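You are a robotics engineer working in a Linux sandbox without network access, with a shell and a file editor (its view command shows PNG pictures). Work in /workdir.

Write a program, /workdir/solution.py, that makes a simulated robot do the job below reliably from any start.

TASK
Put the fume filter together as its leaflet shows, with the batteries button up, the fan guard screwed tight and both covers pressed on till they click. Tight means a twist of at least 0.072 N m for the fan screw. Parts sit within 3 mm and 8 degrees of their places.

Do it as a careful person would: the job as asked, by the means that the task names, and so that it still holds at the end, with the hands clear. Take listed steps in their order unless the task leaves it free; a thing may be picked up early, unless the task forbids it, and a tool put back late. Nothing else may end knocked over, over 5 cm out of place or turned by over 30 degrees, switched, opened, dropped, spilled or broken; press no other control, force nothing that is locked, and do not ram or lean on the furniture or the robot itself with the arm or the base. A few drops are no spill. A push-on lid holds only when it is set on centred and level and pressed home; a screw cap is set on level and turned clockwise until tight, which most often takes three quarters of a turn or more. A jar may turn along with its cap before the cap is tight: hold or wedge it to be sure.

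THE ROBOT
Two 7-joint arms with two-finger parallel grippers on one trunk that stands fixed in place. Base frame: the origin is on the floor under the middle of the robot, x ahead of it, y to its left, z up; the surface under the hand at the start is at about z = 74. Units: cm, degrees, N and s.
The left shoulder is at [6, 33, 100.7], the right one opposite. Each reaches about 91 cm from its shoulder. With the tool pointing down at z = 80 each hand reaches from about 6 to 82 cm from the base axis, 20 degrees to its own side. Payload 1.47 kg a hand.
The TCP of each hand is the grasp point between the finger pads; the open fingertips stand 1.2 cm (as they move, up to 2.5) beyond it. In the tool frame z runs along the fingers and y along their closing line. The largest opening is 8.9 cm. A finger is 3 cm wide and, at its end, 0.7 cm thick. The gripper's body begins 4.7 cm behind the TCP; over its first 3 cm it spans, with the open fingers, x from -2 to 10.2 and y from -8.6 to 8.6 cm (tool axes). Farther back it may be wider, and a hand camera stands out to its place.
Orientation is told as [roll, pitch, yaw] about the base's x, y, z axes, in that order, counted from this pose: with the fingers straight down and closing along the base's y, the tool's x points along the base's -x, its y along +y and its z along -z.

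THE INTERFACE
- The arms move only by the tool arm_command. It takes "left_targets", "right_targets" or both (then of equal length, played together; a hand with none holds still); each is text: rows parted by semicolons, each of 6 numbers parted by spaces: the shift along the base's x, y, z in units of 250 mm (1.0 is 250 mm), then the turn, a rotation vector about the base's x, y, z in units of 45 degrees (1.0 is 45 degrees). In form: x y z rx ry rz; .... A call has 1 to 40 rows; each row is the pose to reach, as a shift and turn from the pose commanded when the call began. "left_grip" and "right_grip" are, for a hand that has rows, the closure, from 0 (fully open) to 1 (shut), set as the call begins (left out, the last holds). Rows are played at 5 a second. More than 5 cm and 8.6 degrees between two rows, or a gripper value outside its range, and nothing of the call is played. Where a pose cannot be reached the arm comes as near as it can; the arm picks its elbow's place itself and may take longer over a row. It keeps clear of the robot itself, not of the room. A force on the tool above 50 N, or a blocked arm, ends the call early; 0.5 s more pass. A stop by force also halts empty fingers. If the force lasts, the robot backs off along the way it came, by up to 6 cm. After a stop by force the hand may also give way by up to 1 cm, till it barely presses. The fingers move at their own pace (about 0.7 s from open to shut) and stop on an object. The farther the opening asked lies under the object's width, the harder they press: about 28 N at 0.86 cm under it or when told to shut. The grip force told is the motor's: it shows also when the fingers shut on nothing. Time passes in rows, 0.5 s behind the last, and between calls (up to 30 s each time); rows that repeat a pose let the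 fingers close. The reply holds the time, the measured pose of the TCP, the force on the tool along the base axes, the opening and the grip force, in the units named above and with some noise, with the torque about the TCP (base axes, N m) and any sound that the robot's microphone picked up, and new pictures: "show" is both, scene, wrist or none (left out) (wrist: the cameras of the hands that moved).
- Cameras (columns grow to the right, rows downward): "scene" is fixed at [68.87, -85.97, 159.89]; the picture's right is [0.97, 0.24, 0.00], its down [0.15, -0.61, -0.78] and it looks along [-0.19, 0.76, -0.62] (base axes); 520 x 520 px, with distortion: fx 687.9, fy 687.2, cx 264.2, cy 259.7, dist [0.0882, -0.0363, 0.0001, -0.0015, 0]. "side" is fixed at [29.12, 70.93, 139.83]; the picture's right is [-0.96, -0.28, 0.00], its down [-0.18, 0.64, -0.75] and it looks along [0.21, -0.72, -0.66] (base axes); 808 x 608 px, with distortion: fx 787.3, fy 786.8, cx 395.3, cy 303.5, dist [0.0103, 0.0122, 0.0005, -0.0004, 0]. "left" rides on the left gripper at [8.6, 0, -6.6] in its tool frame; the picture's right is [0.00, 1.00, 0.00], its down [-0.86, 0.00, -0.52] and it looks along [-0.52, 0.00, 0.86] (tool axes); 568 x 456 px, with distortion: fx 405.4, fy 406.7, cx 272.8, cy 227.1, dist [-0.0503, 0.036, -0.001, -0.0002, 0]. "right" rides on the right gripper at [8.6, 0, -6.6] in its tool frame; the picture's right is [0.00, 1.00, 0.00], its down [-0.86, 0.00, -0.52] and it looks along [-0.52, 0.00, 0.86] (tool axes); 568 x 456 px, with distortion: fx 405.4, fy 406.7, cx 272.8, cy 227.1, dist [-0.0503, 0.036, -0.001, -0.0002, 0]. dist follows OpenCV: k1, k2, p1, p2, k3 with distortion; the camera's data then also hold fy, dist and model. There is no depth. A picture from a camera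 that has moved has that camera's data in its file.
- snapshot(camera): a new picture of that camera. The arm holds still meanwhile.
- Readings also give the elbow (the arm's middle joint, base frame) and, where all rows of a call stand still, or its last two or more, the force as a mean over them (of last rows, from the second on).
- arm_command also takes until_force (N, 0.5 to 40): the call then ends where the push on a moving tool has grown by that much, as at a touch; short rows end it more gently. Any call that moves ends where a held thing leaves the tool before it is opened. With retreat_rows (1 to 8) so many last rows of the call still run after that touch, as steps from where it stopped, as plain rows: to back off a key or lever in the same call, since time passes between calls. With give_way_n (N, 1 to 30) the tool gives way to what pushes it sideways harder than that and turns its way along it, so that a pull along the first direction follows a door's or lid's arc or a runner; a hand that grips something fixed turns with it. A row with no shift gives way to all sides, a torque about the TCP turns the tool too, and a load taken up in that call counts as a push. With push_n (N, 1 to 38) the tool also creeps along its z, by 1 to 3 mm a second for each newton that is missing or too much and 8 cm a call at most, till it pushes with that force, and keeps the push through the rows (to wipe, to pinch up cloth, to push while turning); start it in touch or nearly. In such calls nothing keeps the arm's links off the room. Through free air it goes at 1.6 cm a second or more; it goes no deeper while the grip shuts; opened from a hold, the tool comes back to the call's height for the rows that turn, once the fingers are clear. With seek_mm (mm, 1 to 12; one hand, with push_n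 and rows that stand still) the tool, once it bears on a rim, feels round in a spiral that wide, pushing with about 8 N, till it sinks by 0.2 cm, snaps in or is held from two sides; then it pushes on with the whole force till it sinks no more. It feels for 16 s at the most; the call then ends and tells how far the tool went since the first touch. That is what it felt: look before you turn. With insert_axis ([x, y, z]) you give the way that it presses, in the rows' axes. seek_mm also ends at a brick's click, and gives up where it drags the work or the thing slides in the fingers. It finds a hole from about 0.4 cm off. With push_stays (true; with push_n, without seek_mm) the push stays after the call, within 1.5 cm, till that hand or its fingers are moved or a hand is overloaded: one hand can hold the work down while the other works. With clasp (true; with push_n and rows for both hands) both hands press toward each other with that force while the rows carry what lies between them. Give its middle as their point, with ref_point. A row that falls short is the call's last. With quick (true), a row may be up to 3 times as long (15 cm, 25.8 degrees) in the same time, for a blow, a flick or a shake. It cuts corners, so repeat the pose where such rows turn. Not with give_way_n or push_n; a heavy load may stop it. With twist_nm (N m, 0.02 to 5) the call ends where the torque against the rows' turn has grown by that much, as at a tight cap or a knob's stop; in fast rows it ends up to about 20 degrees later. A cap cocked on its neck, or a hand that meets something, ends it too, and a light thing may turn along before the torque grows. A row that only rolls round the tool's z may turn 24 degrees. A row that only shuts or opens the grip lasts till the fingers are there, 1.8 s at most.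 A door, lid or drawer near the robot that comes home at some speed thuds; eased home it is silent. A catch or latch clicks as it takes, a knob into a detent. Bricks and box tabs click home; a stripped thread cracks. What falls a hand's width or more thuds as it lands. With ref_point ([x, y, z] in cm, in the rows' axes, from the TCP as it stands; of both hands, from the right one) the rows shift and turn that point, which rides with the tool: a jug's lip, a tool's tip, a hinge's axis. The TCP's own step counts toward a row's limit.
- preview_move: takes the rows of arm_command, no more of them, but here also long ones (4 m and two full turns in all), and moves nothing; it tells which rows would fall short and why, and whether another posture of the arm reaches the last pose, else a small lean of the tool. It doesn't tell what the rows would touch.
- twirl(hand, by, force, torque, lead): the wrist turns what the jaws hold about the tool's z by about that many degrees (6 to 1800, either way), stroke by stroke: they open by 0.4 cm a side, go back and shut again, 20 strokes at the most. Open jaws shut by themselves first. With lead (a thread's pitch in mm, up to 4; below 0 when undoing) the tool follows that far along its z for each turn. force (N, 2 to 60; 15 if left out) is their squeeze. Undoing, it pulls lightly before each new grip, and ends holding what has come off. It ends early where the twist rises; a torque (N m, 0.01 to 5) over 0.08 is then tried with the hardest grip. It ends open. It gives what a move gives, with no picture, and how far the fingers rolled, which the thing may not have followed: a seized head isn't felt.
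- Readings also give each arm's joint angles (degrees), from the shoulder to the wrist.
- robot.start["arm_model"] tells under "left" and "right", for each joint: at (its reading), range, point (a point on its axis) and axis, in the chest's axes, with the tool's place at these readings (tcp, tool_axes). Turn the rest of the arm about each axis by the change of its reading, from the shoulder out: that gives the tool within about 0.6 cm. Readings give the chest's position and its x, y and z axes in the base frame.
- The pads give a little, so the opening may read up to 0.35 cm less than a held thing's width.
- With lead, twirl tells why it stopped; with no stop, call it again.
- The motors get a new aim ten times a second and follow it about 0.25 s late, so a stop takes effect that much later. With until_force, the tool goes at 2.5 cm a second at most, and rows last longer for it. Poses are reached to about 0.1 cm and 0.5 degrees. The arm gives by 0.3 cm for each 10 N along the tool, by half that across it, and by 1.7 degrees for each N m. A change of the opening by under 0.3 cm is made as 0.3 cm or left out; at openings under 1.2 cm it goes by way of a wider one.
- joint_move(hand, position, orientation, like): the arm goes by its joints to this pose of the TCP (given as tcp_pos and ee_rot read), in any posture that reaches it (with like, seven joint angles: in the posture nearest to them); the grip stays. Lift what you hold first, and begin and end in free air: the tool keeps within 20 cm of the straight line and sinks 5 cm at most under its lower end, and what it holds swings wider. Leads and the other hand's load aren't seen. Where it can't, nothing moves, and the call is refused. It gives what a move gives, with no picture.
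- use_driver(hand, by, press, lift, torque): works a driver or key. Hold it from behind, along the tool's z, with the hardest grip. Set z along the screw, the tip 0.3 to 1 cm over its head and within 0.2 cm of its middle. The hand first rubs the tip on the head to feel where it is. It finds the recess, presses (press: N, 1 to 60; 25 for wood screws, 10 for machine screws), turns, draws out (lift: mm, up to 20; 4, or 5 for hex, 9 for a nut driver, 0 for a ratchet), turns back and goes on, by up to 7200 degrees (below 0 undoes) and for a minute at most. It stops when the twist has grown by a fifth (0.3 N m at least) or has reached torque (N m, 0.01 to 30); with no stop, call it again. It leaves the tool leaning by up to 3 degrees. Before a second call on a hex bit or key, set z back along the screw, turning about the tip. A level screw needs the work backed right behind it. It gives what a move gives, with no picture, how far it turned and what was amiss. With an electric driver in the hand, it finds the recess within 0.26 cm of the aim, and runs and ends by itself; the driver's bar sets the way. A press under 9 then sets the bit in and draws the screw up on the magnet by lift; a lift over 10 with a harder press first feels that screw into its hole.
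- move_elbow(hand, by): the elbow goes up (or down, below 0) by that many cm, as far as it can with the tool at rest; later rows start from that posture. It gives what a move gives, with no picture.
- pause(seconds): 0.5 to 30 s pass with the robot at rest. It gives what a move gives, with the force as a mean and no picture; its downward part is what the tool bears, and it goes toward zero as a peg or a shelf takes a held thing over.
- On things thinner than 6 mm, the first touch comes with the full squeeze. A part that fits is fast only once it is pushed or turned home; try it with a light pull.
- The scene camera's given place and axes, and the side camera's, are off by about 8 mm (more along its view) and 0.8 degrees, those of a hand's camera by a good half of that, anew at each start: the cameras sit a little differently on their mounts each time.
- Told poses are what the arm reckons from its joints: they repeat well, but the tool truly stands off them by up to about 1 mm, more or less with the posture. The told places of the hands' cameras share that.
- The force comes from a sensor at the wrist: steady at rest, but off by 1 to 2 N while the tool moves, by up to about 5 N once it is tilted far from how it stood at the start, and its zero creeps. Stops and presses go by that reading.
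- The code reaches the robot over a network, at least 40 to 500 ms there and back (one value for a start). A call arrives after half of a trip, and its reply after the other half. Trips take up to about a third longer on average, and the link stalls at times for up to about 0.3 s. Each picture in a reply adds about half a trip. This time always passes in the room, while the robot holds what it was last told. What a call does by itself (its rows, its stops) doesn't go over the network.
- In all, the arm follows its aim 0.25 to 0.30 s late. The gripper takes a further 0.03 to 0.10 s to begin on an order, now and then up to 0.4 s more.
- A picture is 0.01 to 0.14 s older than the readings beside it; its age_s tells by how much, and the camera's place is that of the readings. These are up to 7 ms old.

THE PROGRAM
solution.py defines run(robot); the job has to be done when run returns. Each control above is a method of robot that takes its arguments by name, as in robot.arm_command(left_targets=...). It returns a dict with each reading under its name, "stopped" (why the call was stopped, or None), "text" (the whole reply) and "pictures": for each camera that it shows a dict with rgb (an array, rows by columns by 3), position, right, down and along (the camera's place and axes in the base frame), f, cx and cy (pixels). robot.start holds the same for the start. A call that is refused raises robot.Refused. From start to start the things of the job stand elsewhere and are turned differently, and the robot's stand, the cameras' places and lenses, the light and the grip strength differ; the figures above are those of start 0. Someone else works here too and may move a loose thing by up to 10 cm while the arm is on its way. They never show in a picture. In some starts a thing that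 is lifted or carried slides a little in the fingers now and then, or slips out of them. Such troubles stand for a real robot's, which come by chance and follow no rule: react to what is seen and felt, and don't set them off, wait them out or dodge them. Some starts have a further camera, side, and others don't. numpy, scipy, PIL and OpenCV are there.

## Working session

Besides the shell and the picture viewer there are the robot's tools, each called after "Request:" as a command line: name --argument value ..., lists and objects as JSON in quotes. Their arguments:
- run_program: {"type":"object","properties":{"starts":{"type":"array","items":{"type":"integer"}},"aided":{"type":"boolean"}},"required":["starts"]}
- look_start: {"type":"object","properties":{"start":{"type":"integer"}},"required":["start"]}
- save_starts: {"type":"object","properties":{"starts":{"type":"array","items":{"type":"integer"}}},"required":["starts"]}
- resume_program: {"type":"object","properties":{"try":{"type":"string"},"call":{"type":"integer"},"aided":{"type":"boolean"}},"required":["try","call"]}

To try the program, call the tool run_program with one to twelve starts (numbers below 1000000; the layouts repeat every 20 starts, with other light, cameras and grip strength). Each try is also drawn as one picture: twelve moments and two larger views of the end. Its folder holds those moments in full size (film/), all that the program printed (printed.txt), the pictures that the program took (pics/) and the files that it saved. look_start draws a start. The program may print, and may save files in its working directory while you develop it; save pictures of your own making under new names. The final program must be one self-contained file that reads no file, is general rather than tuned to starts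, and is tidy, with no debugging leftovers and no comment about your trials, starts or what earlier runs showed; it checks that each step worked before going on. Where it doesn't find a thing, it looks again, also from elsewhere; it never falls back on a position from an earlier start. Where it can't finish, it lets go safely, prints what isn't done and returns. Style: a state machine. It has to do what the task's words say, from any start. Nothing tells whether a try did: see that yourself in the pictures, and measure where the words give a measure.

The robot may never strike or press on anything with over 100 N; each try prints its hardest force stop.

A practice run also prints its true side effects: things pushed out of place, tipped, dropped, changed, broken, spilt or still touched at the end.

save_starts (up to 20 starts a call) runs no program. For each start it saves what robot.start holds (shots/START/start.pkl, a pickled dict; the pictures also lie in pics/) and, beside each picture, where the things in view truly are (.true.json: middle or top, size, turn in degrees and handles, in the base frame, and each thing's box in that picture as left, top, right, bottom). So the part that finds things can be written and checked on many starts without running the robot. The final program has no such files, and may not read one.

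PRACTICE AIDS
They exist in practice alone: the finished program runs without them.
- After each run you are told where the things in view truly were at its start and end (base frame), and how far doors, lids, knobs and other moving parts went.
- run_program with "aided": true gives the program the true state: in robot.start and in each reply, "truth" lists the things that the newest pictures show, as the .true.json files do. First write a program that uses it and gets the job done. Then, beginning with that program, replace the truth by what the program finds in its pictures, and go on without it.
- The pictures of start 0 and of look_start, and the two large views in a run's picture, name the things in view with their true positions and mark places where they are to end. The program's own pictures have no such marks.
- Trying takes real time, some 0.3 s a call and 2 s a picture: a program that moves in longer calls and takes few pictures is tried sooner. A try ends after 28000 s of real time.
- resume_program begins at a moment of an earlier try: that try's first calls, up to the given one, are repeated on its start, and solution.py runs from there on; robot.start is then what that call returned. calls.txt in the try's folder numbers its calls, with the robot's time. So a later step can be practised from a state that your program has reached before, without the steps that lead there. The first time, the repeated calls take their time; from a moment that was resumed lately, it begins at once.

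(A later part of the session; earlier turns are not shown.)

```bash
cd /workdir; cat src/b_robot_model.py src/e_calibration.py; cat tmp/dev.py tmp/build.py tmp/rp.py tmp/insp.py; ls runs
```

```text
# --------------------------------------------------------------------------- the robot's shape

HANDS = ("right", "left")
SIDE = {"right": -1.0, "left": 1.0}
OPEN = 8.89
LENS = frame((-0.5158, 0, 0.8567), (-0.8567, 0, -0.5158), (8.6, 0, -6.6))  # camera in the tool
UPPER_ARM, FOREARM, WRIST_OFFSET, WRIST_TO_TCP = (5.25, 29.3), (-7.75, 34.25), 7.6, 24.7
JOINT_RANGE = np.array([[-170, 170], [-110, 112], [-170, 170], [32, 170],
                        [-170, 170], [14, 165], [-168, 168]])
ARM_BASES = Boxes.spanning((-2, 14, 25, 41, 60, 108), (-2, 14, -41, -25, 60, 108), (-12, 14, -45, 45, 0, 75))


def fingertip(width):
    """How far the fingertips stand beyond the TCP at an opening."""
    return math.sqrt(5.5 ** 2 - (width / 2 - 0.9) ** 2) - 3.0


@functools.lru_cache(maxsize=256)
def finger_boxes(width):
    tip, inner = fingertip(width), width / 2
    boxes = Boxes()
    for side in (-1, 1):
        boxes += Boxes.spanning(
            (-1.55, 1.55, side * inner, side * (inner + 0.72), tip - 1.2, tip),
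            (-1.6, 1.6, side * inner, side * (inner + 1.35), tip - 4.4, tip - 1.2))
    return boxes


@functools.lru_cache(maxsize=256)
def hand_boxes(width):
    """The fingers' links, the gripper's body and the camera, in the tool frame."""
    tip, inner = fingertip(width), width / 2
    boxes = Boxes()
    for side in (-1, 1):
        boxes += Boxes.bar((0, side * (inner + 0.7), tip - 3.9),
                           (0, side * (inner + 3.0), tip - 6.6), 1.0, 1.6)
    return (boxes + Boxes.bar((3, 0, -12.8), (8.5, 0, -8.8), 0.7, 0.7, Y)
            + Boxes.spanning((-2.6, 2.6, -5.4, 5.4, -7.7, -4.7), (-3.8, 3.8, -5.4, 5.4, -19, -7.7),
                             (-6.1, -3.0, -2.5, 2.5, -12.3, -7.8))
            + Boxes.spanning((-1.5, 1.5, -1.3, 1.3, -3.0, 0.0)).at(LENS))


def posture(hand, tool):
    """Joint angles with the elbow up and the arm's joints in the room; None out of reach."""
    mirror = np.diag([1.0, -SIDE[hand], 1.0, 1.0])
    tool = mirror @ tool @ mirror
    shoulder, way = np.array([6.0, -33.0, 100.7]), tool[:3, 2]
    flange = tool[:3, 3] - WRIST_TO_TCP * way - shoulder
    upper, fore = math.hypot(*UPPER_ARM), math.hypot(*FOREARM)
    forearm = unit([flange[0], flange[1], -0.3 * np.linalg.norm(flange)])
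    for _ in range(12):
        wrist = flange - WRIST_OFFSET * unit(forearm - forearm @ way * way)
        span = min(np.linalg.norm(wrist), upper + fore - 1e-6)
        bend = math.acos(max(-1.0, (span ** 2 - upper ** 2 - fore ** 2) / (2 * upper * fore)))
        swing = math.atan2(wrist[1], wrist[0])
        lean = (math.atan2(math.hypot(*wrist[:2]), wrist[2])
                - math.atan2(fore * math.sin(bend), upper + fore * math.cos(bend)))
        pitch = lean + bend - math.atan2(*FOREARM)
        out = np.array([math.cos(swing), math.sin(swing), 0.0])
        forearm = unit(0.4 * forearm + math.sin(pitch) * out + math.cos(pitch) * Z)
    swing, pitch, lift = np.degrees([swing, pitch, lean - math.atan2(*UPPER_ARM)])
    rest = (turn(Y, -pitch) @ turn(Z, -swing) @ tool @ turn(Z, 180))[:3, :3]
    angles = np.r_[swing, lift, 0.0, pitch - lift, np.degrees(
        [math.atan2(rest[1, 2], rest[0, 2]), math.acos(min(1.0, rest[2, 2])),
         math.atan2(rest[2, 1], -rest[2, 0])])]
    if (angles < JOINT_RANGE[:, 0]).any() or (angles > JOINT_RANGE[:, 1]).any():
        return None
    elbow = upper * (math.sin(lean) * out + math.cos(lean) * Z)
    return angles, place(mirror, shoulder + np.array([elbow, wrist, flange]))


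def arm_boxes(joints, tool):
    """Forearm and wrist, from the elbow, the wrist's middle and the last joint."""
    elbow, wrist, flange = joints
    across = np.cross(flange - wrist, tool[:3, 2])
    return (Boxes.bar(elbow, wrist, 5.5, 5.5, across)
            + Boxes.bar(wrist - 4.5 * unit(flange - wrist), flange, 4.8, 7.0, across)
            + Boxes.bar(flange - 4 * tool[:3, 2], flange + 7 * tool[:3, 2], 4.2, 4.2, across))


def forward(hand, angles):
    """The tool's pose and the arm's joints, as posture gives them, at these joint angles."""
    mirror = np.diag([1.0, -SIDE[hand], 1.0, 1.0])
    elbow = (shift(6, -33, 100.7) @ turn(Z, angles[0]) @ turn(Y, angles[1]) @ turn(Z, angles[2])
             @ shift(UPPER_ARM[0], 0, UPPER_ARM[1]) @ turn(Y, angles[3]))
    wrist = elbow @ shift(FOREARM[0], 0, FOREARM[1]) @ turn(Z, angles[4]) @ turn(Y, angles[5])
    flange = wrist @ shift(x=-WRIST_OFFSET)
    tool = flange @ turn(Z, angles[6] + 180) @ shift(z=WRIST_TO_TCP)
    return mirror @ tool @ mirror, place(mirror, [p[:3, 3] for p in (elbow, wrist, flange)])


def facing(hand, yaw, pitch=0.0):
    """The tool pointing down, turned inward by yaw; at a pitch of 31 its camera looks down."""
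    return turn(Z, SIDE[hand] * yaw) @ turn(Y, pitch) @ DOWN


def aimed_at(attitude, point, away):
    """The tool's pose, in this attitude, whose camera sees a point from so far away."""
    camera = placed_at(attitude, (0, 0, 0)) @ LENS
    return placed_at(attitude, point - away * camera[:3, 2] - camera[:3, 3])


# --------------------------------------------------------------------------- calibration

def finger_edges():
    """The outline of the open fingers as the hand's camera sees it, in the tool frame."""
    edges = Edges()
    for side in (-1, 1):
        for start, end, dark in FINGER_OUTLINE:
            start, end = (np.add(p, (0, OPEN / 2, fingertip(OPEN))) * (1, side, 1) for p in (start, end))
            edges += Edges.line(start, end, X, -Z, dark * (1, side, 1), 0.1)
    return edges


FINGER_OUTLINE = (((-1.1, 0, -0.095), (1.1, 0, -0.095), -Z), ((-1.48, 0, -0.4), (-1.48, 0, -3.0), X),
                  ((1.6, 0.675, -0.4), (1.6, 0.675, -1.7), -Y), ((1.45, 0.2, -0.082), (1.45, 0.7, -0.082), -Z))
FINGER_EDGES = finger_edges()


def plan_view(view, pose, half_size, scale):
    """A view laid flat on the xy plane of a pose, and where that shows something."""
    xs, ys = (np.arange(-half, half + 1e-6, 1 / scale) for half in half_size)
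    points = place(pose, np.stack([*np.meshgrid(xs, ys), np.zeros((len(ys), len(xs)))], -1))
    pixels = view.project(points)
    return view.sample(pixels, view.soft), view.inside(pixels) & (view.sample(pixels, view.free) > 0)


def spot_housing(view):
    """The housing's rough pose in a view and how well it matches, from 0 to 1."""
    scale, half = 5, 34
    middle = view.on_level(view.centre, DECK)[0]
    picture, shown = plan_view(view, shift(*middle), (half, half), scale)
    shade = np.log(picture[..., 2] + 10)
    shade = np.where(shown, shade, np.median(shade[shown])).astype(np.float32)
    x, y = np.meshgrid(np.arange(-50, 51) / scale, np.arange(-24, 25) / scale)
    pattern = np.where((np.abs(x) < 9.2) & (np.abs(y) < 4), 1.0, 0.5)
    pattern[(np.hypot(x - FAN_X, y) < 2) | (np.hypot(x - WELL_X, np.abs(y) - WELL_Y) < 0.94)] = 0.2
    for slot_x, width in SLOTS:
        pattern[(np.abs(x - slot_x) < width / 2) & (np.abs(y) < SLOT_LENGTH / 2)] = 0.0
    pattern = cv2.GaussianBlur(pattern.astype(np.float32), (0, 0), 0.8)
    grain = np.random.default_rng(0).normal(0, 0.03, shade.shape).astype(np.float32)
    best = (None, 0.0)
    for yaw in range(0, 360, 5):
        spin = cv2.getRotationMatrix2D((half * scale, half * scale), yaw, 1)
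        turned = cv2.warpAffine(shade, spin, shade.shape, borderMode=cv2.BORDER_REPLICATE) + grain
        _, match, _, (column, row) = cv2.minMaxLoc(
            cv2.matchTemplate(turned, pattern, cv2.TM_CCOEFF_NORMED))
        if match > best[1]:
            offset = shift((column + 50) / scale - half, (row + 24) / scale - half)
            best = (shift(*middle) @ turn(Z, yaw) @ offset, match)
    return best


def mark_housing(view, housing):
    """The housing's edges in a view whose camera may sit well off its told place."""
    guesses = [view.pose @ nudge((0, 0, depth, 0, 0, roll)) @ inverse(view.pose) @ housing
               for depth in (-0.7, 0, 0.7) for roll in (-1, 0, 1)]
    fits = [fit_pose([view], HOUSING_EDGES, guess, (3,) * 6, FAR, view.fingers(0.6)) for guess in guesses]
    return max(fits, key=lambda fit: fit.share)


def calibrate(views, housing):
    """Sets one hand's mount from its views of the housing and of its own open fingers.
    Returns the housing's pose, or None where too few views show it."""
    mount = views[0].mount
    fits = [mark_housing(view, housing) for view in views]
    seen = [fit.marks[0] for fit in fits if fit.share > 0.75 and fit.count > 200]
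    if len(seen) < 4:
        return None

    spreads = np.ravel([(0.6,) * 6, (0.1, 0.1, 0.04, 0.03, 0.03, 0.1), (2, 2, 1, 0.1, 0.1, 3)]
                       + [(0.04,) * 3 + (0.08,) * 3] * len(seen))

    def errors(values, fingers):
        camera, tool, pose, *wobbles = (nudge(step) for step in values.reshape(-1, 6))
        return np.concatenate(
            [marks.errors(housing @ pose, marks.view.told @ camera @ wobble)
             for marks, wobble in zip(seen, wobbles)]
            + [marks.errors(inverse(LENS) @ tool, camera) for marks in fingers])

    def improved(values, scale, fingers):
        weights = np.concatenate([marks.weights for marks in seen + fingers])
        values = values + robust_solve(lambda more: errors(values + more, fingers),
                                       weights, spreads, scale, values)
        mount.camera, mount.tool = nudge(values[:6]), nudge(values[6:12])
        return values

    values = np.zeros(len(spreads))
    for scale in (100, 20, 3, 1):
        values = improved(values, scale, [])
    for reach, slide in ((8, 16), (8, 0), (5, 0), (3, 0), (2, 0)):
        fingers = [find_marks(view, FINGER_EDGES, view.tool, reach, Boxes(), slide) for view in views]
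        values = improved(values, 0.7 * reach, fingers)
    deck = place(housing, [[(x, y, 0) for x in range(-8, 3) for y in (-3.3, 3.3)]])
    mount.white = np.median([marks.view.sample(marks.view.project(deck), marks.view.tint)[0]
                             for marks in seen], (0, 1))
    return housing @ nudge(values[12:18])


def spot_leaflet(views, housing):
    """The pose of the leaflet's foot: the first long edge behind the board. None if there is none."""
    scale, half, found = 10, (36, 3), []
    for yaw in np.arange(-4, 4.1, 0.5):
        strip = housing @ shift(0, 15, TABLE_TOP) @ turn(Z, yaw)
        steps = shown = 0
        for view in views:
            picture, seen = plan_view(view, strip, half, scale)
            shade, seen = np.log(picture.mean(2) + 4), seen[3:] & seen[:-3]
            steps, shown = steps + seen * np.clip(shade[3:] - shade[:-3], -0.15, 0.15), shown + seen
        runs = ndimage.uniform_filter1d(steps / np.maximum(shown, 1), int(LEAFLET_WIDTH * scale), 1, mode="constant")
        runs *= np.linspace(1.25, 0.75, len(runs))[:, None]
        row, column = np.unravel_index(runs.argmax(), runs.shape)
        found.append((runs.max(), strip @ shift(column / scale - half[0], (row + 1.5) / scale - half[1])))
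    strength, foot = max(found, key=lambda entry: entry[0])
    return foot @ turn(X, LEAFLET_SLOPE) if strength > 0.03 else None




import pickle, os, time, io
np.set_printoptions(precision=2, suppress=True, linewidth=200)
LOG = None
T0 = time.time()
CALLS = [0]
def note(*words):
    global LOG
    if LOG is None: LOG = open('log.txt', 'a')
    print(*words, file=LOG, flush=True)
def six(pose):
    return np.r_[pose[:3, 3], rotation_vector(pose)].round(2)
class Spy:
    def __init__(self, robot): self.robot, self.start, self.Refused = robot, robot.start, robot.Refused
    def __getattr__(self, control):
        def call(**arguments):
            try: r = getattr(self.robot, control)(**arguments)
            except self.Refused as e:
                CALLS[0] += 1; note(f'  #{CALLS[0]} REFUSED {control}', str(e)[:200]); raise
            CALLS[0] += 1
            if control == 'snapshot':
                note(f'  #{CALLS[0]} look {arguments["camera"]}'); return r
            hand = arguments.get('hand') or ('left' if 'left_targets' in arguments else 'right')
            opts = {k.replace(hand + '_', ''): (round(float(v), 3) if isinstance(v, float) else v) for k, v in arguments.items() if not k.endswith('targets') and k not in ('position', 'orientation', 'like', 'hand')}
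            rows = arguments.get(hand + '_targets', '').count(';') + 1
            extra = {k: v for k, v in r.items() if not k.startswith(('left_', 'right_', 'chest', 'stopped', 'right ', 'left ')) and k not in ('time', 'text', 'pictures', 'truth') and v}
            g = lambda n: r[hand + '_' + n]
            note(f"  #{CALLS[0]} t={r['time']:.1f} {hand[0]} {control[:9]} n={rows} {opts} p={g('tcp_pos')} r={g('ee_rot')} f={g('force')} w={g('grip_width')} j={np.round(g('joint angles')).astype(int).tolist()}", (r['stopped'] or '').split(';')[0][10:], extra or '')
            return r
        return call
_look = Arm.look
def look(self):
    view = _look(self); view.name = CALLS[0]; return view
Arm.look = look
SHOWN = []
def show(view, edges, pose, label):
    m = find_marks(view, edges, pose, 2, view.fingers())
    with open('shown.pkl', 'ab') as f:
        pickle.dump((view.name, label, view.project(place(pose, m.points)).astype(np.float32), view.project(pose[:3, 3]), view.width, pose), f)
class Saver(pickle.Pickler):
    def persistent_id(self, o):
        if isinstance(o, Spy): return 'robot'
        if isinstance(o, Kind): return 'K' + o.name
        if isinstance(o, State): return 'S' + o.name
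        if isinstance(o, type) and o.__name__ in globals() and o.__module__ == Job.__module__: return 'C' + o.__name__
class Loader(pickle.Unpickler):
    robot = None
    def persistent_load(self, p):
        if p == 'robot': return self.robot
        return {'K': lambda n: [k for k in KINDS if k.name == n][0], 'S': lambda n: State[n], 'C': lambda n: globals()[n]}[p[0]](p[1:])
def checkpoint(job):
    note(f'== {job.state.name} @{CALLS[0]} {job.step.kind.name if job.step else ""} setbacks={job.setbacks} cpu={time.process_time():.0f} wall={time.time()-T0:.0f}')
    for arm in job.rig.arms.values(): arm.reading = {k: v for k, v in arm.reading.items() if k not in ('pictures', 'truth')}
    with open('states.pkl', 'ab') as f:
        b = io.BytesIO(); Saver(b).dump(job); pickle.dump((CALLS[0], job.state.name, b.getvalue()), f)
def load_job(folder, call, robot=None, name=None):
    with open(f'/workdir/runs/{folder}/states.pkl', 'rb') as f:
        while True:
            n, state, blob = pickle.load(f)
            if n == call and name in (None, state): break
    loader = Loader(io.BytesIO(blob)); loader.robot = robot
    return loader.load()
RESUME = None
def run(robot):
    robot = Spy(robot)
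    if RESUME:
        job = load_job(*RESUME[:2], robot); CALLS[0] = RESUME[1]
        job.rig.arm.reading = robot.start
    else:
        job = Job(robot)
    try: job.run()
    except Exception:
        import traceback; note(traceback.format_exc()); raise
    note('END', f'cpu={time.process_time():.0f}')
MOST_SETBACKS = 5
"""build.py final | dev [run call] [extra.py]"""
import glob,sys
src=''.join(open(f).read() for f in ['/workdir/src/head.py']+sorted(glob.glob('/workdir/src/[a-z]_*.py')))
args=sys.argv[2:]
if sys.argv[1]=='final':
    src=''.join(l for l in src.splitlines(True) if '#DEV' not in l)
else:
    src+=open('/workdir/tmp/dev.py').read()
    for f in [a for a in args if a.endswith('.py')]: src+=open(f).read()
    args=[a for a in args if not a.endswith('.py')]
    if args: src+=f'RESUME = ({args[0]!r}, {args[1]})\n'
open('/workdir/solution.py','w').write(src.rstrip()+'\n')
compile(src,'solution.py','exec'); print(len(src.splitlines()),'lines')
"""replay helpers: states and views of a run"""
import sys,re; sys.path.insert(0,'/workdir/tmp')
from lib import *
import _all, ov
class Run:
    def __init__(s,name):
        s.name=name; s.P=ov.pics(name); s.lines=open(f'/workdir/runs/{name}/log.txt').read().splitlines()
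        s.width={}; w={'r':OPEN,'l':OPEN}; s.hand={}
        for l in s.lines:
            m=re.match(r'  #(\d+) t=\S+ (\w) .* w=([\d.]+)',l)
            if m: w[m.group(2)]=float(m.group(3))
            m=re.match(r'  #(\d+) look (\w+)',l)
            if m: s.width[int(m.group(1))]=w[m.group(2)[0]]; s.hand[int(m.group(1))]=m.group(2)
        s.states=[]
        with open(f'/workdir/runs/{name}/states.pkl','rb') as f:
            while True:
                try: s.states.append(pickle.load(f))
                except EOFError: break
    def job(s,call,state=None):
        n,st,blob=[x for x in s.states if x[0]<=call and state in (None,x[1])][-1]
        return Loader(io.BytesIO(blob)).load()
    def view(s,n,job):
        f=s.P[n]; p=json.load(open(f[:-4]+'.json')); p['rgb']=cv2.imread(f)[...,::-1]
        v=View(p,s.width[n],job.rig.arms[s.hand[n]].mount); v.name=n; return v
    def looks(s,a,b): return [n for n in sorted(s.P) if a<=n<=b]
    def spans(s,state):
        return [(x[0],y[0]) for x,y in zip(s.states,s.states[1:]) if x[1]==state]
    def noted(s,prefix):
        out=[];n=0
        for l in s.lines:
            m=re.match(r'  #(\d+)',l)
            if m: n=int(m.group(1))
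            if l.startswith(prefix): out.append((n,l))
        return out
def tile(v,edges,pose,r=100,S=2,text='',screens=Boxes(),c=None):
    m=find_marks(v,edges,pose,2,screens+v.fingers())
    return ov.tile(bgr(v),v.project(place(pose,m.points)),v.project(pose[:3,3]) if c is None else c,r,S,f'{v.name} {text}')
"""recorded inspections: (run, look numbers, kind name, pose found, rank)"""
import sys,re; sys.path.insert(0,'/workdir/tmp')
from rp import *
def inspections(run):
    out=[]; looks=[]
    for l in open(f'/workdir/runs/{run}/log.txt'):
        m=re.match(r'  #(\d+) look',l)
        if m: looks.append(int(m.group(1)))
        m=re.match(r'inspect ([a-z ]+) \(array\((\[.*\])\), (?:np.float64\()?([-\d.]+)',l)
        if m: out.append((run,looks[-4:],m.group(1),np.array(eval(m.group(2))),float(m.group(3))))
        if not l.startswith('  #'): looks=[]
    return out
def setup(R,ns,name,six_):
    later=[x for x in R.states if x[0]>=ns[-1]]
    job=Loader(io.BytesIO((later or R.states[-1:])[0][2])).load(); W=job.world; W.mishaps=[]
    kind=[k for k in KINDS if k.name==name][0]; pose=W.housing@nudge(six_)
    W.parts=[p for p in W.parts if not (p.kind is kind and not p.fitted and distance(p.pose,pose)<3)]
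    return W,kind,pose,[R.view(n,job) for n in ns]
if __name__=='__main__':
    import glob,collections
    A=[i for r in sorted(glob.glob('/workdir/runs/02[2-4]*')) for i in inspections(os.path.basename(r))]
    print(collections.Counter(a[2] for a in A))
    for a in A:
        if a[2]=='screw': print(a[0][4:],a[1][:1],len(a[1]),a[3][:3],a[4],end=' | ')
002_start16
003_start16
004_start4
005_start4
006_start8
007_start11
008_start14
008_start18
008_start5
009_start4
009_start9
010_start4
011_start4
012_start4
013_start4
014_start4
015_start4
016_start4
017_start4
018_start4
019_start4
020_start0
020_start1
020_start2
020_start3
020_start4
020_start5
020_start6
020_start7
020_start8
020_start9
021_start12
021_start13
021_start14
021_start15
021_start16
021_start17
021_start18
021_start19
022_start0
022_start13
022_start4
022_start9
023_start20
023_start24
023_start33
024_start21
024_start25
024_start34
024_start36
024_start42
024_start53
025_start36
026_start36
027_start36
```

```bash
cd /workdir; cat tmp/lg.sh; for r in 022_start9 024_start21 024_start25 024_start53 022_start0 022_start4 022_start13; do echo "--- $r"; grep -n "== FIT.*cover" runs/$r/log.txt | head -4; done; tmp/lg.sh 024_start25 471 500 all | cut -c1-230
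```

```text
#!/bin/bash
# lg.sh run from to [all]
cut -c1-330 /workdir/runs/$1/log.txt | awk -v a=$2 -v b=$3 '{ if (match($0,/^  #[0-9]+/)) n=substr($0,4,RLENGTH-3)+0; if (n>=a && n<=b) print }' | grep -v "^  #.*look" | sed 's/ arm_comma//; s/the force on the tool changed by as much as was asked/TOUCH/; s/ j=\[[^]]*\]//; s/until_force/uf/; s/ ([a-z]* hand)://; s/np.float64//g; s/array//g; s/  */ /g; s/\[ /[/g' | { [ "$4" ] && cat || grep -v "t=.* n=[0-9]* {} .*[0-9] *$"; }
--- 022_start9
986:== FIT @708 blue cover setbacks=0 cpu=545
1058:== FIT @756 green cover setbacks=0.5 cpu=548
--- 024_start21
863:== FIT @598 blue cover setbacks=0 cpu=89 wall=2023
901:== FIT @623 green cover setbacks=0 cpu=89 wall=2078
952:== FIT @659 green cover setbacks=1.5 cpu=92 wall=2143
--- 024_start25
683:== FIT @471 blue cover setbacks=0 cpu=51 wall=1688
--- 024_start53
651:== FIT @444 blue cover setbacks=0 cpu=50 wall=1606
688:== FIT @468 green cover setbacks=0 cpu=51 wall=1661
--- 022_start0
--- 022_start4
--- 022_start13
 #471 t=984.2 r n=2 {} p=[40.79, 20.02, 80.6] r=[0.2, -0.1, 5.9] f=[0.3, 0.3, -0.6] w=5.71 
== FIT @471 blue cover setbacks=0 cpu=51 wall=1688
 #472 t=988.4 r n=17 {} p=[61.57, 4.53, 86.86] r=[0.2, -0.3, -89.9] f=[0.2, 0.8, -0.2] w=5.71 
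 #474 t=990.4 r n=3 {'uf': 5} p=[61.48, 4.53, 84.26] r=[0.2, -0.3, -89.8] f=[0.2, 0.5, -0.4] w=5.71 
hold blue cover [-0. -0. 0.04 0.15 0.28 -0.05] 0.77 0.77 222
housing [-0.03 -0.08 0. 0. 0. 0.01] 0.86 80
 #476 t=991.7 r n=1 {} p=[61.54, 4.68, 84.13] r=[0.3, -0.3, -89.8] f=[-0.1, 0.3, 0.0] w=5.71 
 #477 t=992.6 r n=1 {} p=[61.41, 4.49, 83.78] r=[-0.1, -0.1, -90.2] f=[0.2, -0.3, -0.6] w=5.71 
 #478 t=993.5 r n=1 {} p=[61.43, 4.66, 83.61] r=[0.4, -0.9, -90.0] f=[0.2, 0.1, -0.6] w=5.71 
aimed [-0. 0.02 2.27 -0.47 -0.21 0. ]
 #479 t=996.2 r n=10 {'uf': 3} p=[61.44, 4.62, 82.97] r=[0.3, -0.8, -90.1] f=[0.3, 0.3, -0.3] w=5.71 
 #480 t=998.4 r n=7 {'uf': 3} p=[61.56, 4.68, 81.7] r=[0.3, -0.5, -90.0] f=[0.2, 0.2, -0.1] w=5.71 row 7 TOUCH 
 #481 t=999.6 r n=3 {'uf': 3} p=[61.42, 4.69, 81.66] r=[0.3, -0.6, -90.0] f=[0.4, 0.2, -0.7] w=5.71 row 3 TOUCH 
 #482 t=1000.8 r n=2 {'uf': 3} p=[61.44, 4.67, 81.65] r=[0.3, -0.6, -90.0] f=[-0.1, 0.1, -0.3] w=5.71 row 2 TOUCH 
lowered [0.01 0.04 0.31 -0.17 -0.11 -0. ]
 #483 t=1003.1 r n=8 {'push_n': 12} p=[61.46, 4.71, 81.62] r=[0.2, -1.0, -90.0] f=[-4.3, -2.2, 11.6] w=5.71 
 #484 t=1005.4 r n=8 {'push_n': 22} p=[61.54, 4.79, 81.4] r=[0.4, -0.4, -90.0] f=[-9.0, -4.3, 22.0] w=5.76 
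 #485 t=1007.3 r n=1 {'grip': 0.262} p=[61.53, 4.78, 81.4] r=[0.4, -0.4, -89.9] f=[0.4, 0.2, -0.6] w=6.55 
 #486 t=1008.6 r n=3 {} p=[61.47, 4.67, 84.73] r=[0.2, -0.9, -90.0] f=[0.3, 0.3, -0.4] w=6.55 
== PRESS @486 blue cover setbacks=0 cpu=51 wall=1734
 #487 t=1009.9 r n=1 {'grip': 1.0} p=[61.48, 4.64, 84.76] r=[0.2, -0.9, -90.0] f=[0.1, 0.3, -0.3] w=0.0 
 #488 t=1011.2 r joint_mov n=1 {} p=[61.47, 4.69, 86.38] r=[0.0, -0.1, -90.0] f=[-0.1, 0.3, -0.3] w=0.0 
 #489 t=1013.4 r n=7 {'uf': 3} p=[61.46, 4.64, 83.59] r=[-0.1, -0.2, -89.9] f=[0.2, 0.7, 0.9] w=0.0 row 7 TOUCH 
 #490 t=1014.5 r n=2 {'uf': 3} p=[61.48, 4.65, 83.6] r=[0.0, -0.1, -89.9] f=[0.1, 0.4, 0.2] w=0.0 row 2 TOUCH 
 #491 t=1016.8 r n=8 {'push_n': 12} p=[61.52, 4.68, 83.54] r=[0.2, -0.2, -90.0] f=[-3.6, -1.6, 10.5] w=0.0 
 #492 t=1019.3 r n=8 {'push_n': 25} p=[61.52, 4.71, 83.51] r=[0.5, -0.5, -90.1] f=[-9.4, -5.9, 24.9] w=0.0 
 #493 t=1021.6 r n=8 {'push_n': 38} p=[61.52, 4.72, 83.5] r=[0.6, -0.8, -90.3] f=[-16.0, -10.2, 37.4] w=0.0 
 #494 t=1022.9 r n=3 {} p=[61.29, 4.52, 86.46] r=[-0.5, 1.0, -89.7] f=[0.0, 0.4, -0.3] w=0.0 
 #495 t=1024.4 r n=1 {'grip': 0.0} p=[61.32, 4.57, 86.55] r=[-0.4, 1.0, -89.7] f=[0.2, 0.4, -0.4] w=8.88 
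TROUBLE the cover does not click
== RECOVER @495 blue cover setbacks=1 cpu=51 wall=1766
== LOCATE @495 blue cover setbacks=1 cpu=51 wall=1766
 #496 t=1027.1 r joint_mov n=1 {} p=[60.27, 4.65, 90.65] r=[0.2, 0.0, 0.0] f=[0.0, 0.5, -0.5] w=8.88 
 #498 t=1030.1 r joint_mov n=1 {} p=[61.43, 5.86, 90.6] r=[0.0, 0.0, -90.1] f=[0.2, 0.0, 0.0] w=8.88 
 #500 t=1032.7 r joint_mov n=1 {} p=[61.45, -1.99, 88.06] r=[-0.1, 50.0, -90.2] f=[-1.0, -0.3, 0.1] w=8.88 
```

```bash
cd /workdir; tmp/lg.sh 022_start9 712 735 all | cut -c1-250; echo; tmp/lg.sh 022_start9 762 790 all | cut -c1-250 | grep -v "{} p"; echo; tmp/lg.sh 024_start21 604 700 all | cut -c1-200 | grep -v "{} p"; tmp/lg.sh 024_start53 450 490 all | cut -c1-200 | grep -v "{} p"
```

```text
 #712 t=2007.0 r n=1 {} p=[51.59, 9.59, 83.72] r=[0.2, 0.1, -89.9] f=[0.5, 0.1, 0.0] w=5.75 
 #713 t=2008.1 r n=1 {} p=[51.46, 9.62, 83.64] r=[0.2, 0.1, -89.8] f=[0.6, 0.0, 0.1] w=5.75 
aimed [-0.06 0. 2.33 0.1 -0.15 0.08]
 #714 t=2010.2 r n=6 {'uf': 3} p=[51.46, 9.7, 81.68] r=[0.2, 0.1, -89.9] f=[0.6, -0.1, 0.8] w=5.75 row 6 TOUCH 
 #715 t=2011.5 r n=2 {'uf': 3} p=[51.49, 9.66, 81.67] r=[-0.1, 0.2, -89.9] f=[0.9, 0.3, 0.8] w=5.75 row 2 TOUCH 
lowered 0.36
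 #717 t=2016.4 r n=1 {'push_n': 10, 'seek_mm': 2.5} p=[51.51, 9.55, 81.27] r=[-0.1, 0.3, -90.0] f=[0.9, 0.6, 1.2] w=5.75 row 1 it sank and bears again, or is held from two sides {'the right tool went since the first touch': [-0.03, -0.17, -0.38], 'he
sought [-0.02 -0.06 -0.04 0.3 0.15 -0.12] ped in row 1 it sank and bears again, or is held from two sides; the commanded pose is now the measured one
 #718 t=2017.7 r n=1 {'uf': 3} p=[51.51, 9.55, 81.27] r=[-0.1, 0.3, -90.0] f=[0.6, 0.5, 0.8] w=5.75 row 1 TOUCH 
 #719 t=2019.1 r n=1 {'uf': 3} p=[51.51, 9.55, 81.27] r=[-0.1, 0.3, -90.0] f=[0.7, 0.2, 0.8] w=5.75 row 1 TOUCH 
lowered -0.04
 #720 t=2020.3 r n=1 {'grip': 0.263} p=[51.5, 9.55, 81.26] r=[-0.1, 0.3, -90.0] f=[0.7, 0.2, 0.5] w=6.56 
 #721 t=2021.8 r n=3 {} p=[51.52, 9.57, 86.27] r=[0.0, 0.3, -90.0] f=[0.7, 0.2, -0.2] w=6.56 
== CHECK @721 blue cover setbacks=0 cpu=545
seated? [0.02 0.01 -0.04 0.05 0.14 0.12] 0.7
== PLAN @722 green cover setbacks=0 cpu=545
plan green cover left SET_DOWN tilt 20 w 5.4 7.2 cost 2.37 [-28.8 -19.18 -2.49 0.15 1.05 -35.02] [0. -15. -2.41 -0. 0. 150. ]
== TAKE @722 green cover setbacks=0 cpu=546
 #723 t=2027.9 r n=18 {} p=[27.99, -50.01, 104.94] r=[0.2, 0.1, -60.1] f=[0.5, 0.0, 0.2] w=6.56 
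 #724 t=2029.4 l n=1 {'grip': 0.19} p=[27.79, 49.94, 104.93] r=[-0.2, 0.2, 59.7] f=[-0.7, 0.2, -0.8] w=7.24 
 #725 t=2035.5 l n=26 {} p=[33.63, 38.39, 83.78] r=[-0.4, -18.9, -125.0] f=[-0.8, -0.1, -0.7] w=7.24 
sight [0.09 -0. -0.01 0.01 -0.02 -0.36] 0.64
 #727 t=2039.2 l n=7 {'uf': 4} p=[32.5, 36.67, 78.12] r=[-0.3, -18.9, -125.6] f=[-1.0, 0.3, -0.8] w=7.24 
sight [-0.04 -0.03 -0.01 -0.01 0.02 0.45] 0.49
 #729 t=2040.7 l n=1 {'uf': 4} p=[32.53, 36.66, 77.66] r=[0.2, -18.7, -124.7] f=[-1.0, -0.1, -0.9] w=7.24 
at take [0.01 -0.01 -0.04 -0.35 0.17 -0.13]
 #730 t=2042.2 l n=1 {'grip': 0.494} p=[32.51, 36.64, 77.66] r=[0.2, -18.7, -124.8] f=[-0.9, 0.0, -0.7] w=5.43 
 #731 t=2043.4 l n=2 {} p=[32.5, 36.64, 80.59] r=[0.1, -18.7, -124.7] f=[-1.1, 0.0, -1.1] w=5.43 
== SET_DOWN @731 green cover setbacks=0 cpu=547
 #732 t=2050.3 l n=30 {} p=[35.96, 6.91, 79.21] r=[-0.3, -19.6, 60.0] f=[-1.5, 0.0, -1.3] w=5.43 
hold green cover [-0.05 -0. 0. 0.01 -0.61 0.01] 0.85 0.94 64
 #734 t=2052.0 l n=1 {'uf': 3} p=[36.03, 6.83, 78.49] r=[0.0, -19.0, 60.0] f=[-0.9, 0.0, -1.3] w=5.43 
 #735 t=2053.7 l n=3 {'uf': 2} p=[35.98, 6.83, 77.67] r=[0.0, -19.0, 60.0] f=[-1.0, 0.2, -0.5] w=5.43 row 3 TOUCH 

 #762 t=2102.7 r n=6 {'uf': 3} p=[51.58, 15.05, 81.76] r=[0.1, 1.0, -90.4] f=[0.6, -0.1, 0.2] w=5.43 row 6 TOUCH 
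 #763 t=2104.0 r n=2 {'uf': 3} p=[51.58, 15.07, 81.77] r=[0.2, 1.2, -90.1] f=[0.6, -0.1, 0.4] w=5.43 row 2 TOUCH 
lowered 0.3
 #765 t=2109.6 r n=1 {'push_n': 10, 'seek_mm': 2.5} p=[51.49, 15.05, 81.36] r=[-0.1, 1.0, -90.2] f=[0.4, 0.0, 0.7] w=5.43 row 1 it sank and bears again, or is held from two sides {'the right tool went since the first touch': [-0.12, -0.05, -0.4], 'he
sought [-0.07 0. -0.11 0.02 0.15 -0.24] ped in row 1 it sank and bears again, or is held from two sides; the commanded pose is now the measured one
 #766 t=2111.0 r n=1 {'uf': 3} p=[51.49, 15.05, 81.36] r=[-0.1, 1.0, -90.2] f=[0.2, -0.3, 0.5] w=5.43 row 1 TOUCH 
 #767 t=2112.4 r n=1 {'uf': 3} p=[51.49, 15.05, 81.36] r=[-0.1, 1.0, -90.2] f=[0.1, -0.2, 0.3] w=5.43 row 1 TOUCH 
lowered -0.11
 #768 t=2113.6 r n=1 {'grip': 0.299} p=[51.5, 15.05, 81.37] r=[-0.1, 1.0, -90.2] f=[0.6, 0.0, 0.0] w=6.21 
== CHECK @769 green cover setbacks=0.5 cpu=548
seated? [-0.13 0. -0.06 -0.23 0.41 -0.24] 0.69
== PLAN @770 setbacks=0 cpu=548
== FINISH @770 setbacks=0 cpu=548
END cpu=548

aimed [-0.02 0.04 2.27 -0.14 0.27 -0.04]
 #606 t=1200.6 r n=10 {'uf': 3} p=[61.3, 4.67, 82.92] r=[-0.2, -0.3, -89.9] f=[-0.7, 0.0, -0.6] w=5.73 
 #607 t=1202.7 r n=7 {'uf': 3} p=[61.35, 4.69, 81.59] r=[-0.2, -0.3, -90.0] f=[-0.6, -0.3, -0.2] w=5.73 row 7 TOUCH 
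 #608 t=1203.9 r n=3 {'uf': 3} p=[61.35, 4.69, 81.59] r=[-0.2, -0.3, -90.0] f=[-0.3, -0.1, 0.1] w=5.73 row 3 TOUCH 
lowered [-0.01 0.08 0.31 -0.14 0.27 -0.04]
 #609 t=1206.1 r n=8 {'push_n': 12} p=[61.37, 4.71, 81.57] r=[-0.1, -0.5, -90.1] f=[-3.6, -1.2, 11.7] w=5.73 
 #610 t=1208.4 r n=8 {'push_n': 22} p=[61.49, 4.67, 81.14] r=[0.2, 0.2, -90.1] f=[-8.9, -7.1, 21.6] w=5.73 {'heard': 'snap'}
 #611 t=1210.3 r n=1 {'grip': 0.265} p=[61.47, 4.67, 81.14] r=[0.1, 0.2, -90.1] f=[-0.8, -0.2, -0.4] w=6.57 
== CHECK @612 blue cover setbacks=0 cpu=89 wall=2061
seated? [-0.08 0.07 -0.04 -0.2 0.08 -0.13] 0.72
== PLAN @613 green cover setbacks=0 cpu=89 wall=2062
plan green cover left FIT tilt 0 w 5.4 7.2 cost 1.35 [-25.68 8.39 -2.43 -0.03 -0.09 -108.66] [-7.4 0. 1.2 -0. -0. 180. ]
== TAKE @613 green cover setbacks=0 cpu=89 wall=2062
 #616 t=1217.3 l n=1 {'grip': 0.19} p=[28.18, 49.82, 104.95] r=[0.0, -0.1, 59.9] f=[0.2, -0.4, 0.2] w=7.2 
sight [0.18 0.04 -0.01 -0. -0. -0.27] 0.56
 #619 t=1224.2 l n=7 {'uf': 4} p=[70.06, 28.0, 78.18] r=[0.0, 0.0, 161.3] f=[0.1, -0.4, 0.5] w=7.2 
sight [0.06 0.02 -0.01 -0. -0. -0.09] 0.48
 #621 t=1225.5 l n=2 {'uf': 4} p=[70.19, 28.07, 77.61] r=[0.0, 0.0, 160.8] f=[0.2, -0.4, 0.4] w=7.2 
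at take [0.05 -0.06 0.02 -0.04 0. 0.16]
 #622 t=1226.5 l n=1 {'grip': 0.494} p=[70.19, 28.06, 77.62] r=[0.0, 0.0, 160.8] f=[0.2, -0.3, 0.5] w=5.43 
== FIT @623 green cover setbacks=0 cpu=89 wall=2078
 #626 t=1232.8 l n=3 {'uf': 5} p=[61.48, 9.59, 84.2] r=[-0.1, -0.2, 90.0] f=[0.0, -0.3, 0.2] w=5.43 
hold green cover [-0.47 0. 0.27 -0.23 -1.93 0.2 ] 0.73 0.94 140
housing [0. 0.08 -0. -0. 0. 0.08] 1.0 80
TROUBLE the part has slid too far in the fingers
== RECOVER @627 green cover setbacks=1 cpu=89 wall=2086
== SET_DOWN @628 green cover setbacks=1 cpu=90 wall=2088
 #631 t=1238.8 l n=3 {'uf': 5} p=[46.56, 1.79, 79.41] r=[-0.3, 1.7, 90.1] f=[0.3, -0.3, 0.4] w=5.43 
hold green cover [0. 0. -0. -0.05 0.14 0.03] 0.94 0.97 140
 #633 t=1240.4 l n=3 {'uf': 3} p=[46.56, 1.79, 78.41] r=[-0.3, 1.7, 90.1] f=[0.2, -0.3, 0.4] w=5.43 
 #634 t=1244.0 l n=15 {'uf': 2} p=[46.57, 1.8, 77.72] r=[-0.2, 1.7, 90.1] f=[0.4, -0.4, 0.9] w=5.43 row 15 TOUCH 
 #635 t=1245.2 l n=4 {'uf': 2} p=[46.57, 1.81, 77.72] r=[-0.2, 1.7, 90.1] f=[0.5, -0.3, 0.9] w=5.43 row 3 TOUCH 
lowered [0.01 -0. -0.14 0.02 0.16 -0.18]
 #636 t=1246.2 l n=1 {'grip': 0.299} p=[46.56, 1.81, 77.71] r=[-0.2, 1.7, 90.1] f=[0.4, -0.3, 0.6] w=6.27 
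inspect green cover (([0.27, -14.89, -2.41, 0.02, -0.12, -179.96]), (0.85))
== PLAN @649 green cover setbacks=1.5 cpu=91 wall=2125
plan green cover right FIT tilt 0 w 5.4 7.2 cost 1.15 [0.27 -14.89 -2.41 -0.08 -0.01 0.04] [-7.4 0. 1.2 -0. 0. -0. ]
== TAKE @649 green cover setbacks=1.5 cpu=91 wall=2125
 #651 t=1270.8 r n=1 {'grip': 0.19} p=[27.97, -49.98, 105.01] r=[0.1, 0.2, -60.0] f=[-1.0, -0.1, -0.3] w=7.23 
sight [0.02 -0. -0. 0. 0. 0.25] 0.73
 #655 t=1278.9 r n=7 {'uf': 4} p=[46.59, 2.11, 78.26] r=[-0.1, -0.2, -89.8] f=[-0.9, 0.0, -0.2] w=7.23 
sight [-0.02 -0.03 -0.02 0. 0. -0.34] 0.62
 #657 t=1280.9 r n=2 {'uf': 4} p=[46.6, 2.15, 77.68] r=[0.1, 0.4, -89.8] f=[-0.7, -0.2, -0.1] w=7.23 
at take [0.02 0.04 0. -0.1 0.39 -0.14]
 #658 t=1282.2 r n=1 {'grip': 0.494} p=[46.6, 2.15, 77.67] r=[0.1, 0.4, -89.8] f=[-1.0, -0.3, -0.3] w=5.43 
== FIT @659 green cover setbacks=1.5 cpu=92 wall=2143
 #662 t=1287.7 r n=3 {'uf': 5} p=[61.43, 9.85, 84.34] r=[0.1, 0.4, -89.8] f=[-0.7, 0.0, -0.7] w=5.43 
hold green cover [-0.12 0.01 0.09 0.03 0.45 -0.02] 0.65 0.68 136
housing [-0.12 -0.03 0. 0. -0. -0.02] 0.86 70
aimed [0.02 -0.05 2.3 -0.06 0.11 0.13]
 #667 t=1293.4 r n=11 {'uf': 3} p=[61.41, 10.1, 83.18] r=[0.0, -0.1, -89.8] f=[-0.8, 0.0, -0.4] w=5.43 
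 #668 t=1295.4 r n=7 {'uf': 3} p=[61.42, 10.1, 81.65] r=[0.1, -0.1, -89.8] f=[-0.3, -0.2, 0.6] w=5.43 row 7 TOUCH 
 #669 t=1296.6 r n=2 {'uf': 3} p=[61.43, 10.09, 81.65] r=[0.1, -0.1, -90.3] f=[-0.9, -0.1, 0.5] w=5.43 row 2 TOUCH 
lowered [0.05 -0.05 0.22 -0.06 0.01 -0.37]
 #670 t=1298.8 r n=8 {'push_n': 12} p=[61.53, 10.15, 81.66] r=[0.1, -0.2, -90.3] f=[-3.5, -3.3, 12.0] w=5.43 
 #671 t=1301.2 r n=8 {'push_n': 22} p=[61.6, 10.2, 80.96] r=[0.3, 0.0, -90.3] f=[-4.9, -4.8, 19.8] w=5.43 {'heard': 'snap'}
 #672 t=1302.7 r n=1 {'grip': 0.299} p=[61.59, 10.22, 80.91] r=[0.1, 0.4, -90.3] f=[-0.8, 0.1, -0.1] w=6.27 
== CHECK @673 green cover setbacks=1.5 cpu=92 wall=2189
seated? [0.01 0.1 -0.03 0.01 0.64 -0.31] 0.62
== PLAN @674 setbacks=0 cpu=92 wall=2189
== FINISH @674 setbacks=0 cpu=92 wall=2189
END cpu=92
aimed [0.04 0.02 2.32 0.04 -0.48 0.06]
 #452 t=937.5 r n=11 {'uf': 3} p=[56.41, 9.39, 83.0] r=[-0.7, -0.7, 90.2] f=[-0.1, 0.5, -0.3] w=5.71 
 #453 t=939.7 r n=7 {'uf': 3} p=[56.42, 9.46, 81.71] r=[-0.7, -0.7, 90.2] f=[0.0, 0.1, 0.3] w=5.71 row 7 TOUCH 
 #454 t=940.9 r n=3 {'uf': 3} p=[56.41, 9.47, 81.63] r=[-0.6, -0.7, 90.2] f=[-0.1, 0.5, -0.2] w=5.71 row 3 TOUCH 
lowered [0.04 0.07 0.3 0.04 -0.38 0.06]
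 #455 t=943.3 r n=8 {'push_n': 12} p=[56.48, 9.56, 81.26] r=[-0.4, -0.5, 90.1] f=[-3.7, -1.8, 11.5] w=5.71 {'heard': 'snap'}
 #456 t=944.8 r n=1 {'grip': 0.268} p=[56.48, 9.56, 81.25] r=[-0.3, -0.5, 90.0] f=[0.0, 0.4, -0.3] w=6.55 
== CHECK @457 blue cover setbacks=0 cpu=51 wall=1641
seated? [-0.11 0.02 -0.05 0.09 0.54 -0.19] 0.71
== PLAN @458 green cover setbacks=0 cpu=51 wall=1641
plan green cover left FIT tilt 0 w 5.4 7.2 cost 1.13 [-15.6 -12.68 -2.42 -0.11 0.04 158.22] [-7.4 0. 1.2 -0. -0. 180. ]
== TAKE @458 green cover setbacks=0 cpu=51 wall=1642
 #461 t=955.3 l n=1 {'grip': 0.19} p=[28.22, 49.93, 104.98] r=[-0.1, 0.1, 60.0] f=[0.2, -0.3, 0.3] w=7.2 
sight [0.01 0.12 -0. 0. -0. 0.05] 0.78
 #464 t=960.9 l n=7 {'uf': 4} p=[43.85, 23.04, 78.21] r=[0.0, 0.0, 68.1] f=[0.3, -0.1, 0.3] w=7.2 
sight [0.04 0.06 -0. -0. 0. 0.19] 0.77
 #466 t=962.3 l n=2 {'uf': 4} p=[43.95, 23.13, 77.67] r=[0.0, 0.0, 68.6] f=[0.2, -0.1, 0.3] w=7.2 
at take [-0.03 -0.03 0.02 -0.02 0.05 -0.09]
 #467 t=963.7 l n=1 {'grip': 0.494} p=[43.94, 23.13, 77.66] r=[0.0, 0.0, 68.6] f=[0.1, 0.0, 0.2] w=5.44 
== FIT @468 green cover setbacks=0 cpu=51 wall=1661
 #471 t=969.7 l n=3 {'uf': 5} p=[56.55, 14.8, 84.33] r=[-0.2, 0.0, 90.0] f=[0.0, 0.0, 0.3] w=5.44 
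hold green cover [-0.09 0. 0.1 -0.01 0.66 0. ] 0.93 0.95 136
housing [-0. 0.07 -0. 0. -0. -0.07] 1.0 76
aimed [0.01 -0.02 2.33 0.38 0.09 0.02]
 #476 t=976.0 l n=11 {'uf': 3} p=[56.64, 14.63, 83.02] r=[0.0, -1.1, 89.9] f=[0.5, -0.1, 0.0] w=5.44 
 #477 t=978.1 l n=7 {'uf': 3} p=[56.65, 14.61, 81.68] r=[0.0, -1.1, 90.0] f=[0.3, 0.0, 0.8] w=5.44 row 7 TOUCH 
 #478 t=979.3 l n=2 {'uf': 3} p=[56.64, 14.6, 81.68] r=[0.0, -1.0, 89.8] f=[-0.1, -0.3, 0.7] w=5.44 row 2 TOUCH 
lowered [-0. -0.05 0.29 0.28 0.09 -0.18]
 #479 t=981.7 l n=8 {'push_n': 12} p=[56.75, 14.61, 81.68] r=[-0.3, -0.5, 90.2] f=[-1.8, 1.4, 11.6] w=5.44 
 #480 t=984.0 l n=8 {'push_n': 22} p=[56.81, 14.6, 81.64] r=[-0.1, -0.6, 89.9] f=[-6.0, 3.1, 21.5] w=5.44 
 #481 t=986.0 l n=1 {'grip': 0.298} p=[56.8, 14.59, 81.64] r=[-0.1, -0.6, 89.9] f=[0.0, 0.1, 0.4] w=6.28 
== PRESS @482 green cover setbacks=0 cpu=51 wall=1707
 #483 t=988.7 l n=1 {'grip': 1.0} p=[56.61, 14.64, 85.32] r=[-0.1, -0.6, 90.3] f=[0.1, -0.1, 0.4] w=0.0 
 #485 t=991.9 l n=7 {'uf': 3} p=[56.65, 14.72, 83.72] r=[0.1, -0.2, 89.8] f=[0.1, 0.3, 1.3] w=0.0 row 7 TOUCH 
 #486 t=993.0 l n=2 {'uf': 3} p=[56.65, 14.72, 83.72] r=[0.1, -0.2, 89.8] f=[0.2, 0.4, 1.2] w=0.0 row 2 TOUCH 
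 #487 t=995.3 l n=8 {'push_n': 12} p=[56.78, 14.7, 83.67] r=[-0.3, 0.0, 89.8] f=[-2.2, 1.0, 11.5] w=0.0 
 #488 t=997.7 l n=8 {'push_n': 25} p=[56.79, 14.69, 83.65] r=[-0.4, -0.1, 89.8] f=[-8.7, 3.6, 23.7] w=0.0 
 #489 t=1000.0 l n=8 {'push_n': 38} p=[56.81, 14.69, 83.63] r=[-0.4, -0.2, 89.8] f=[-16.2, 6.5, 37.9] w=0.0 
```

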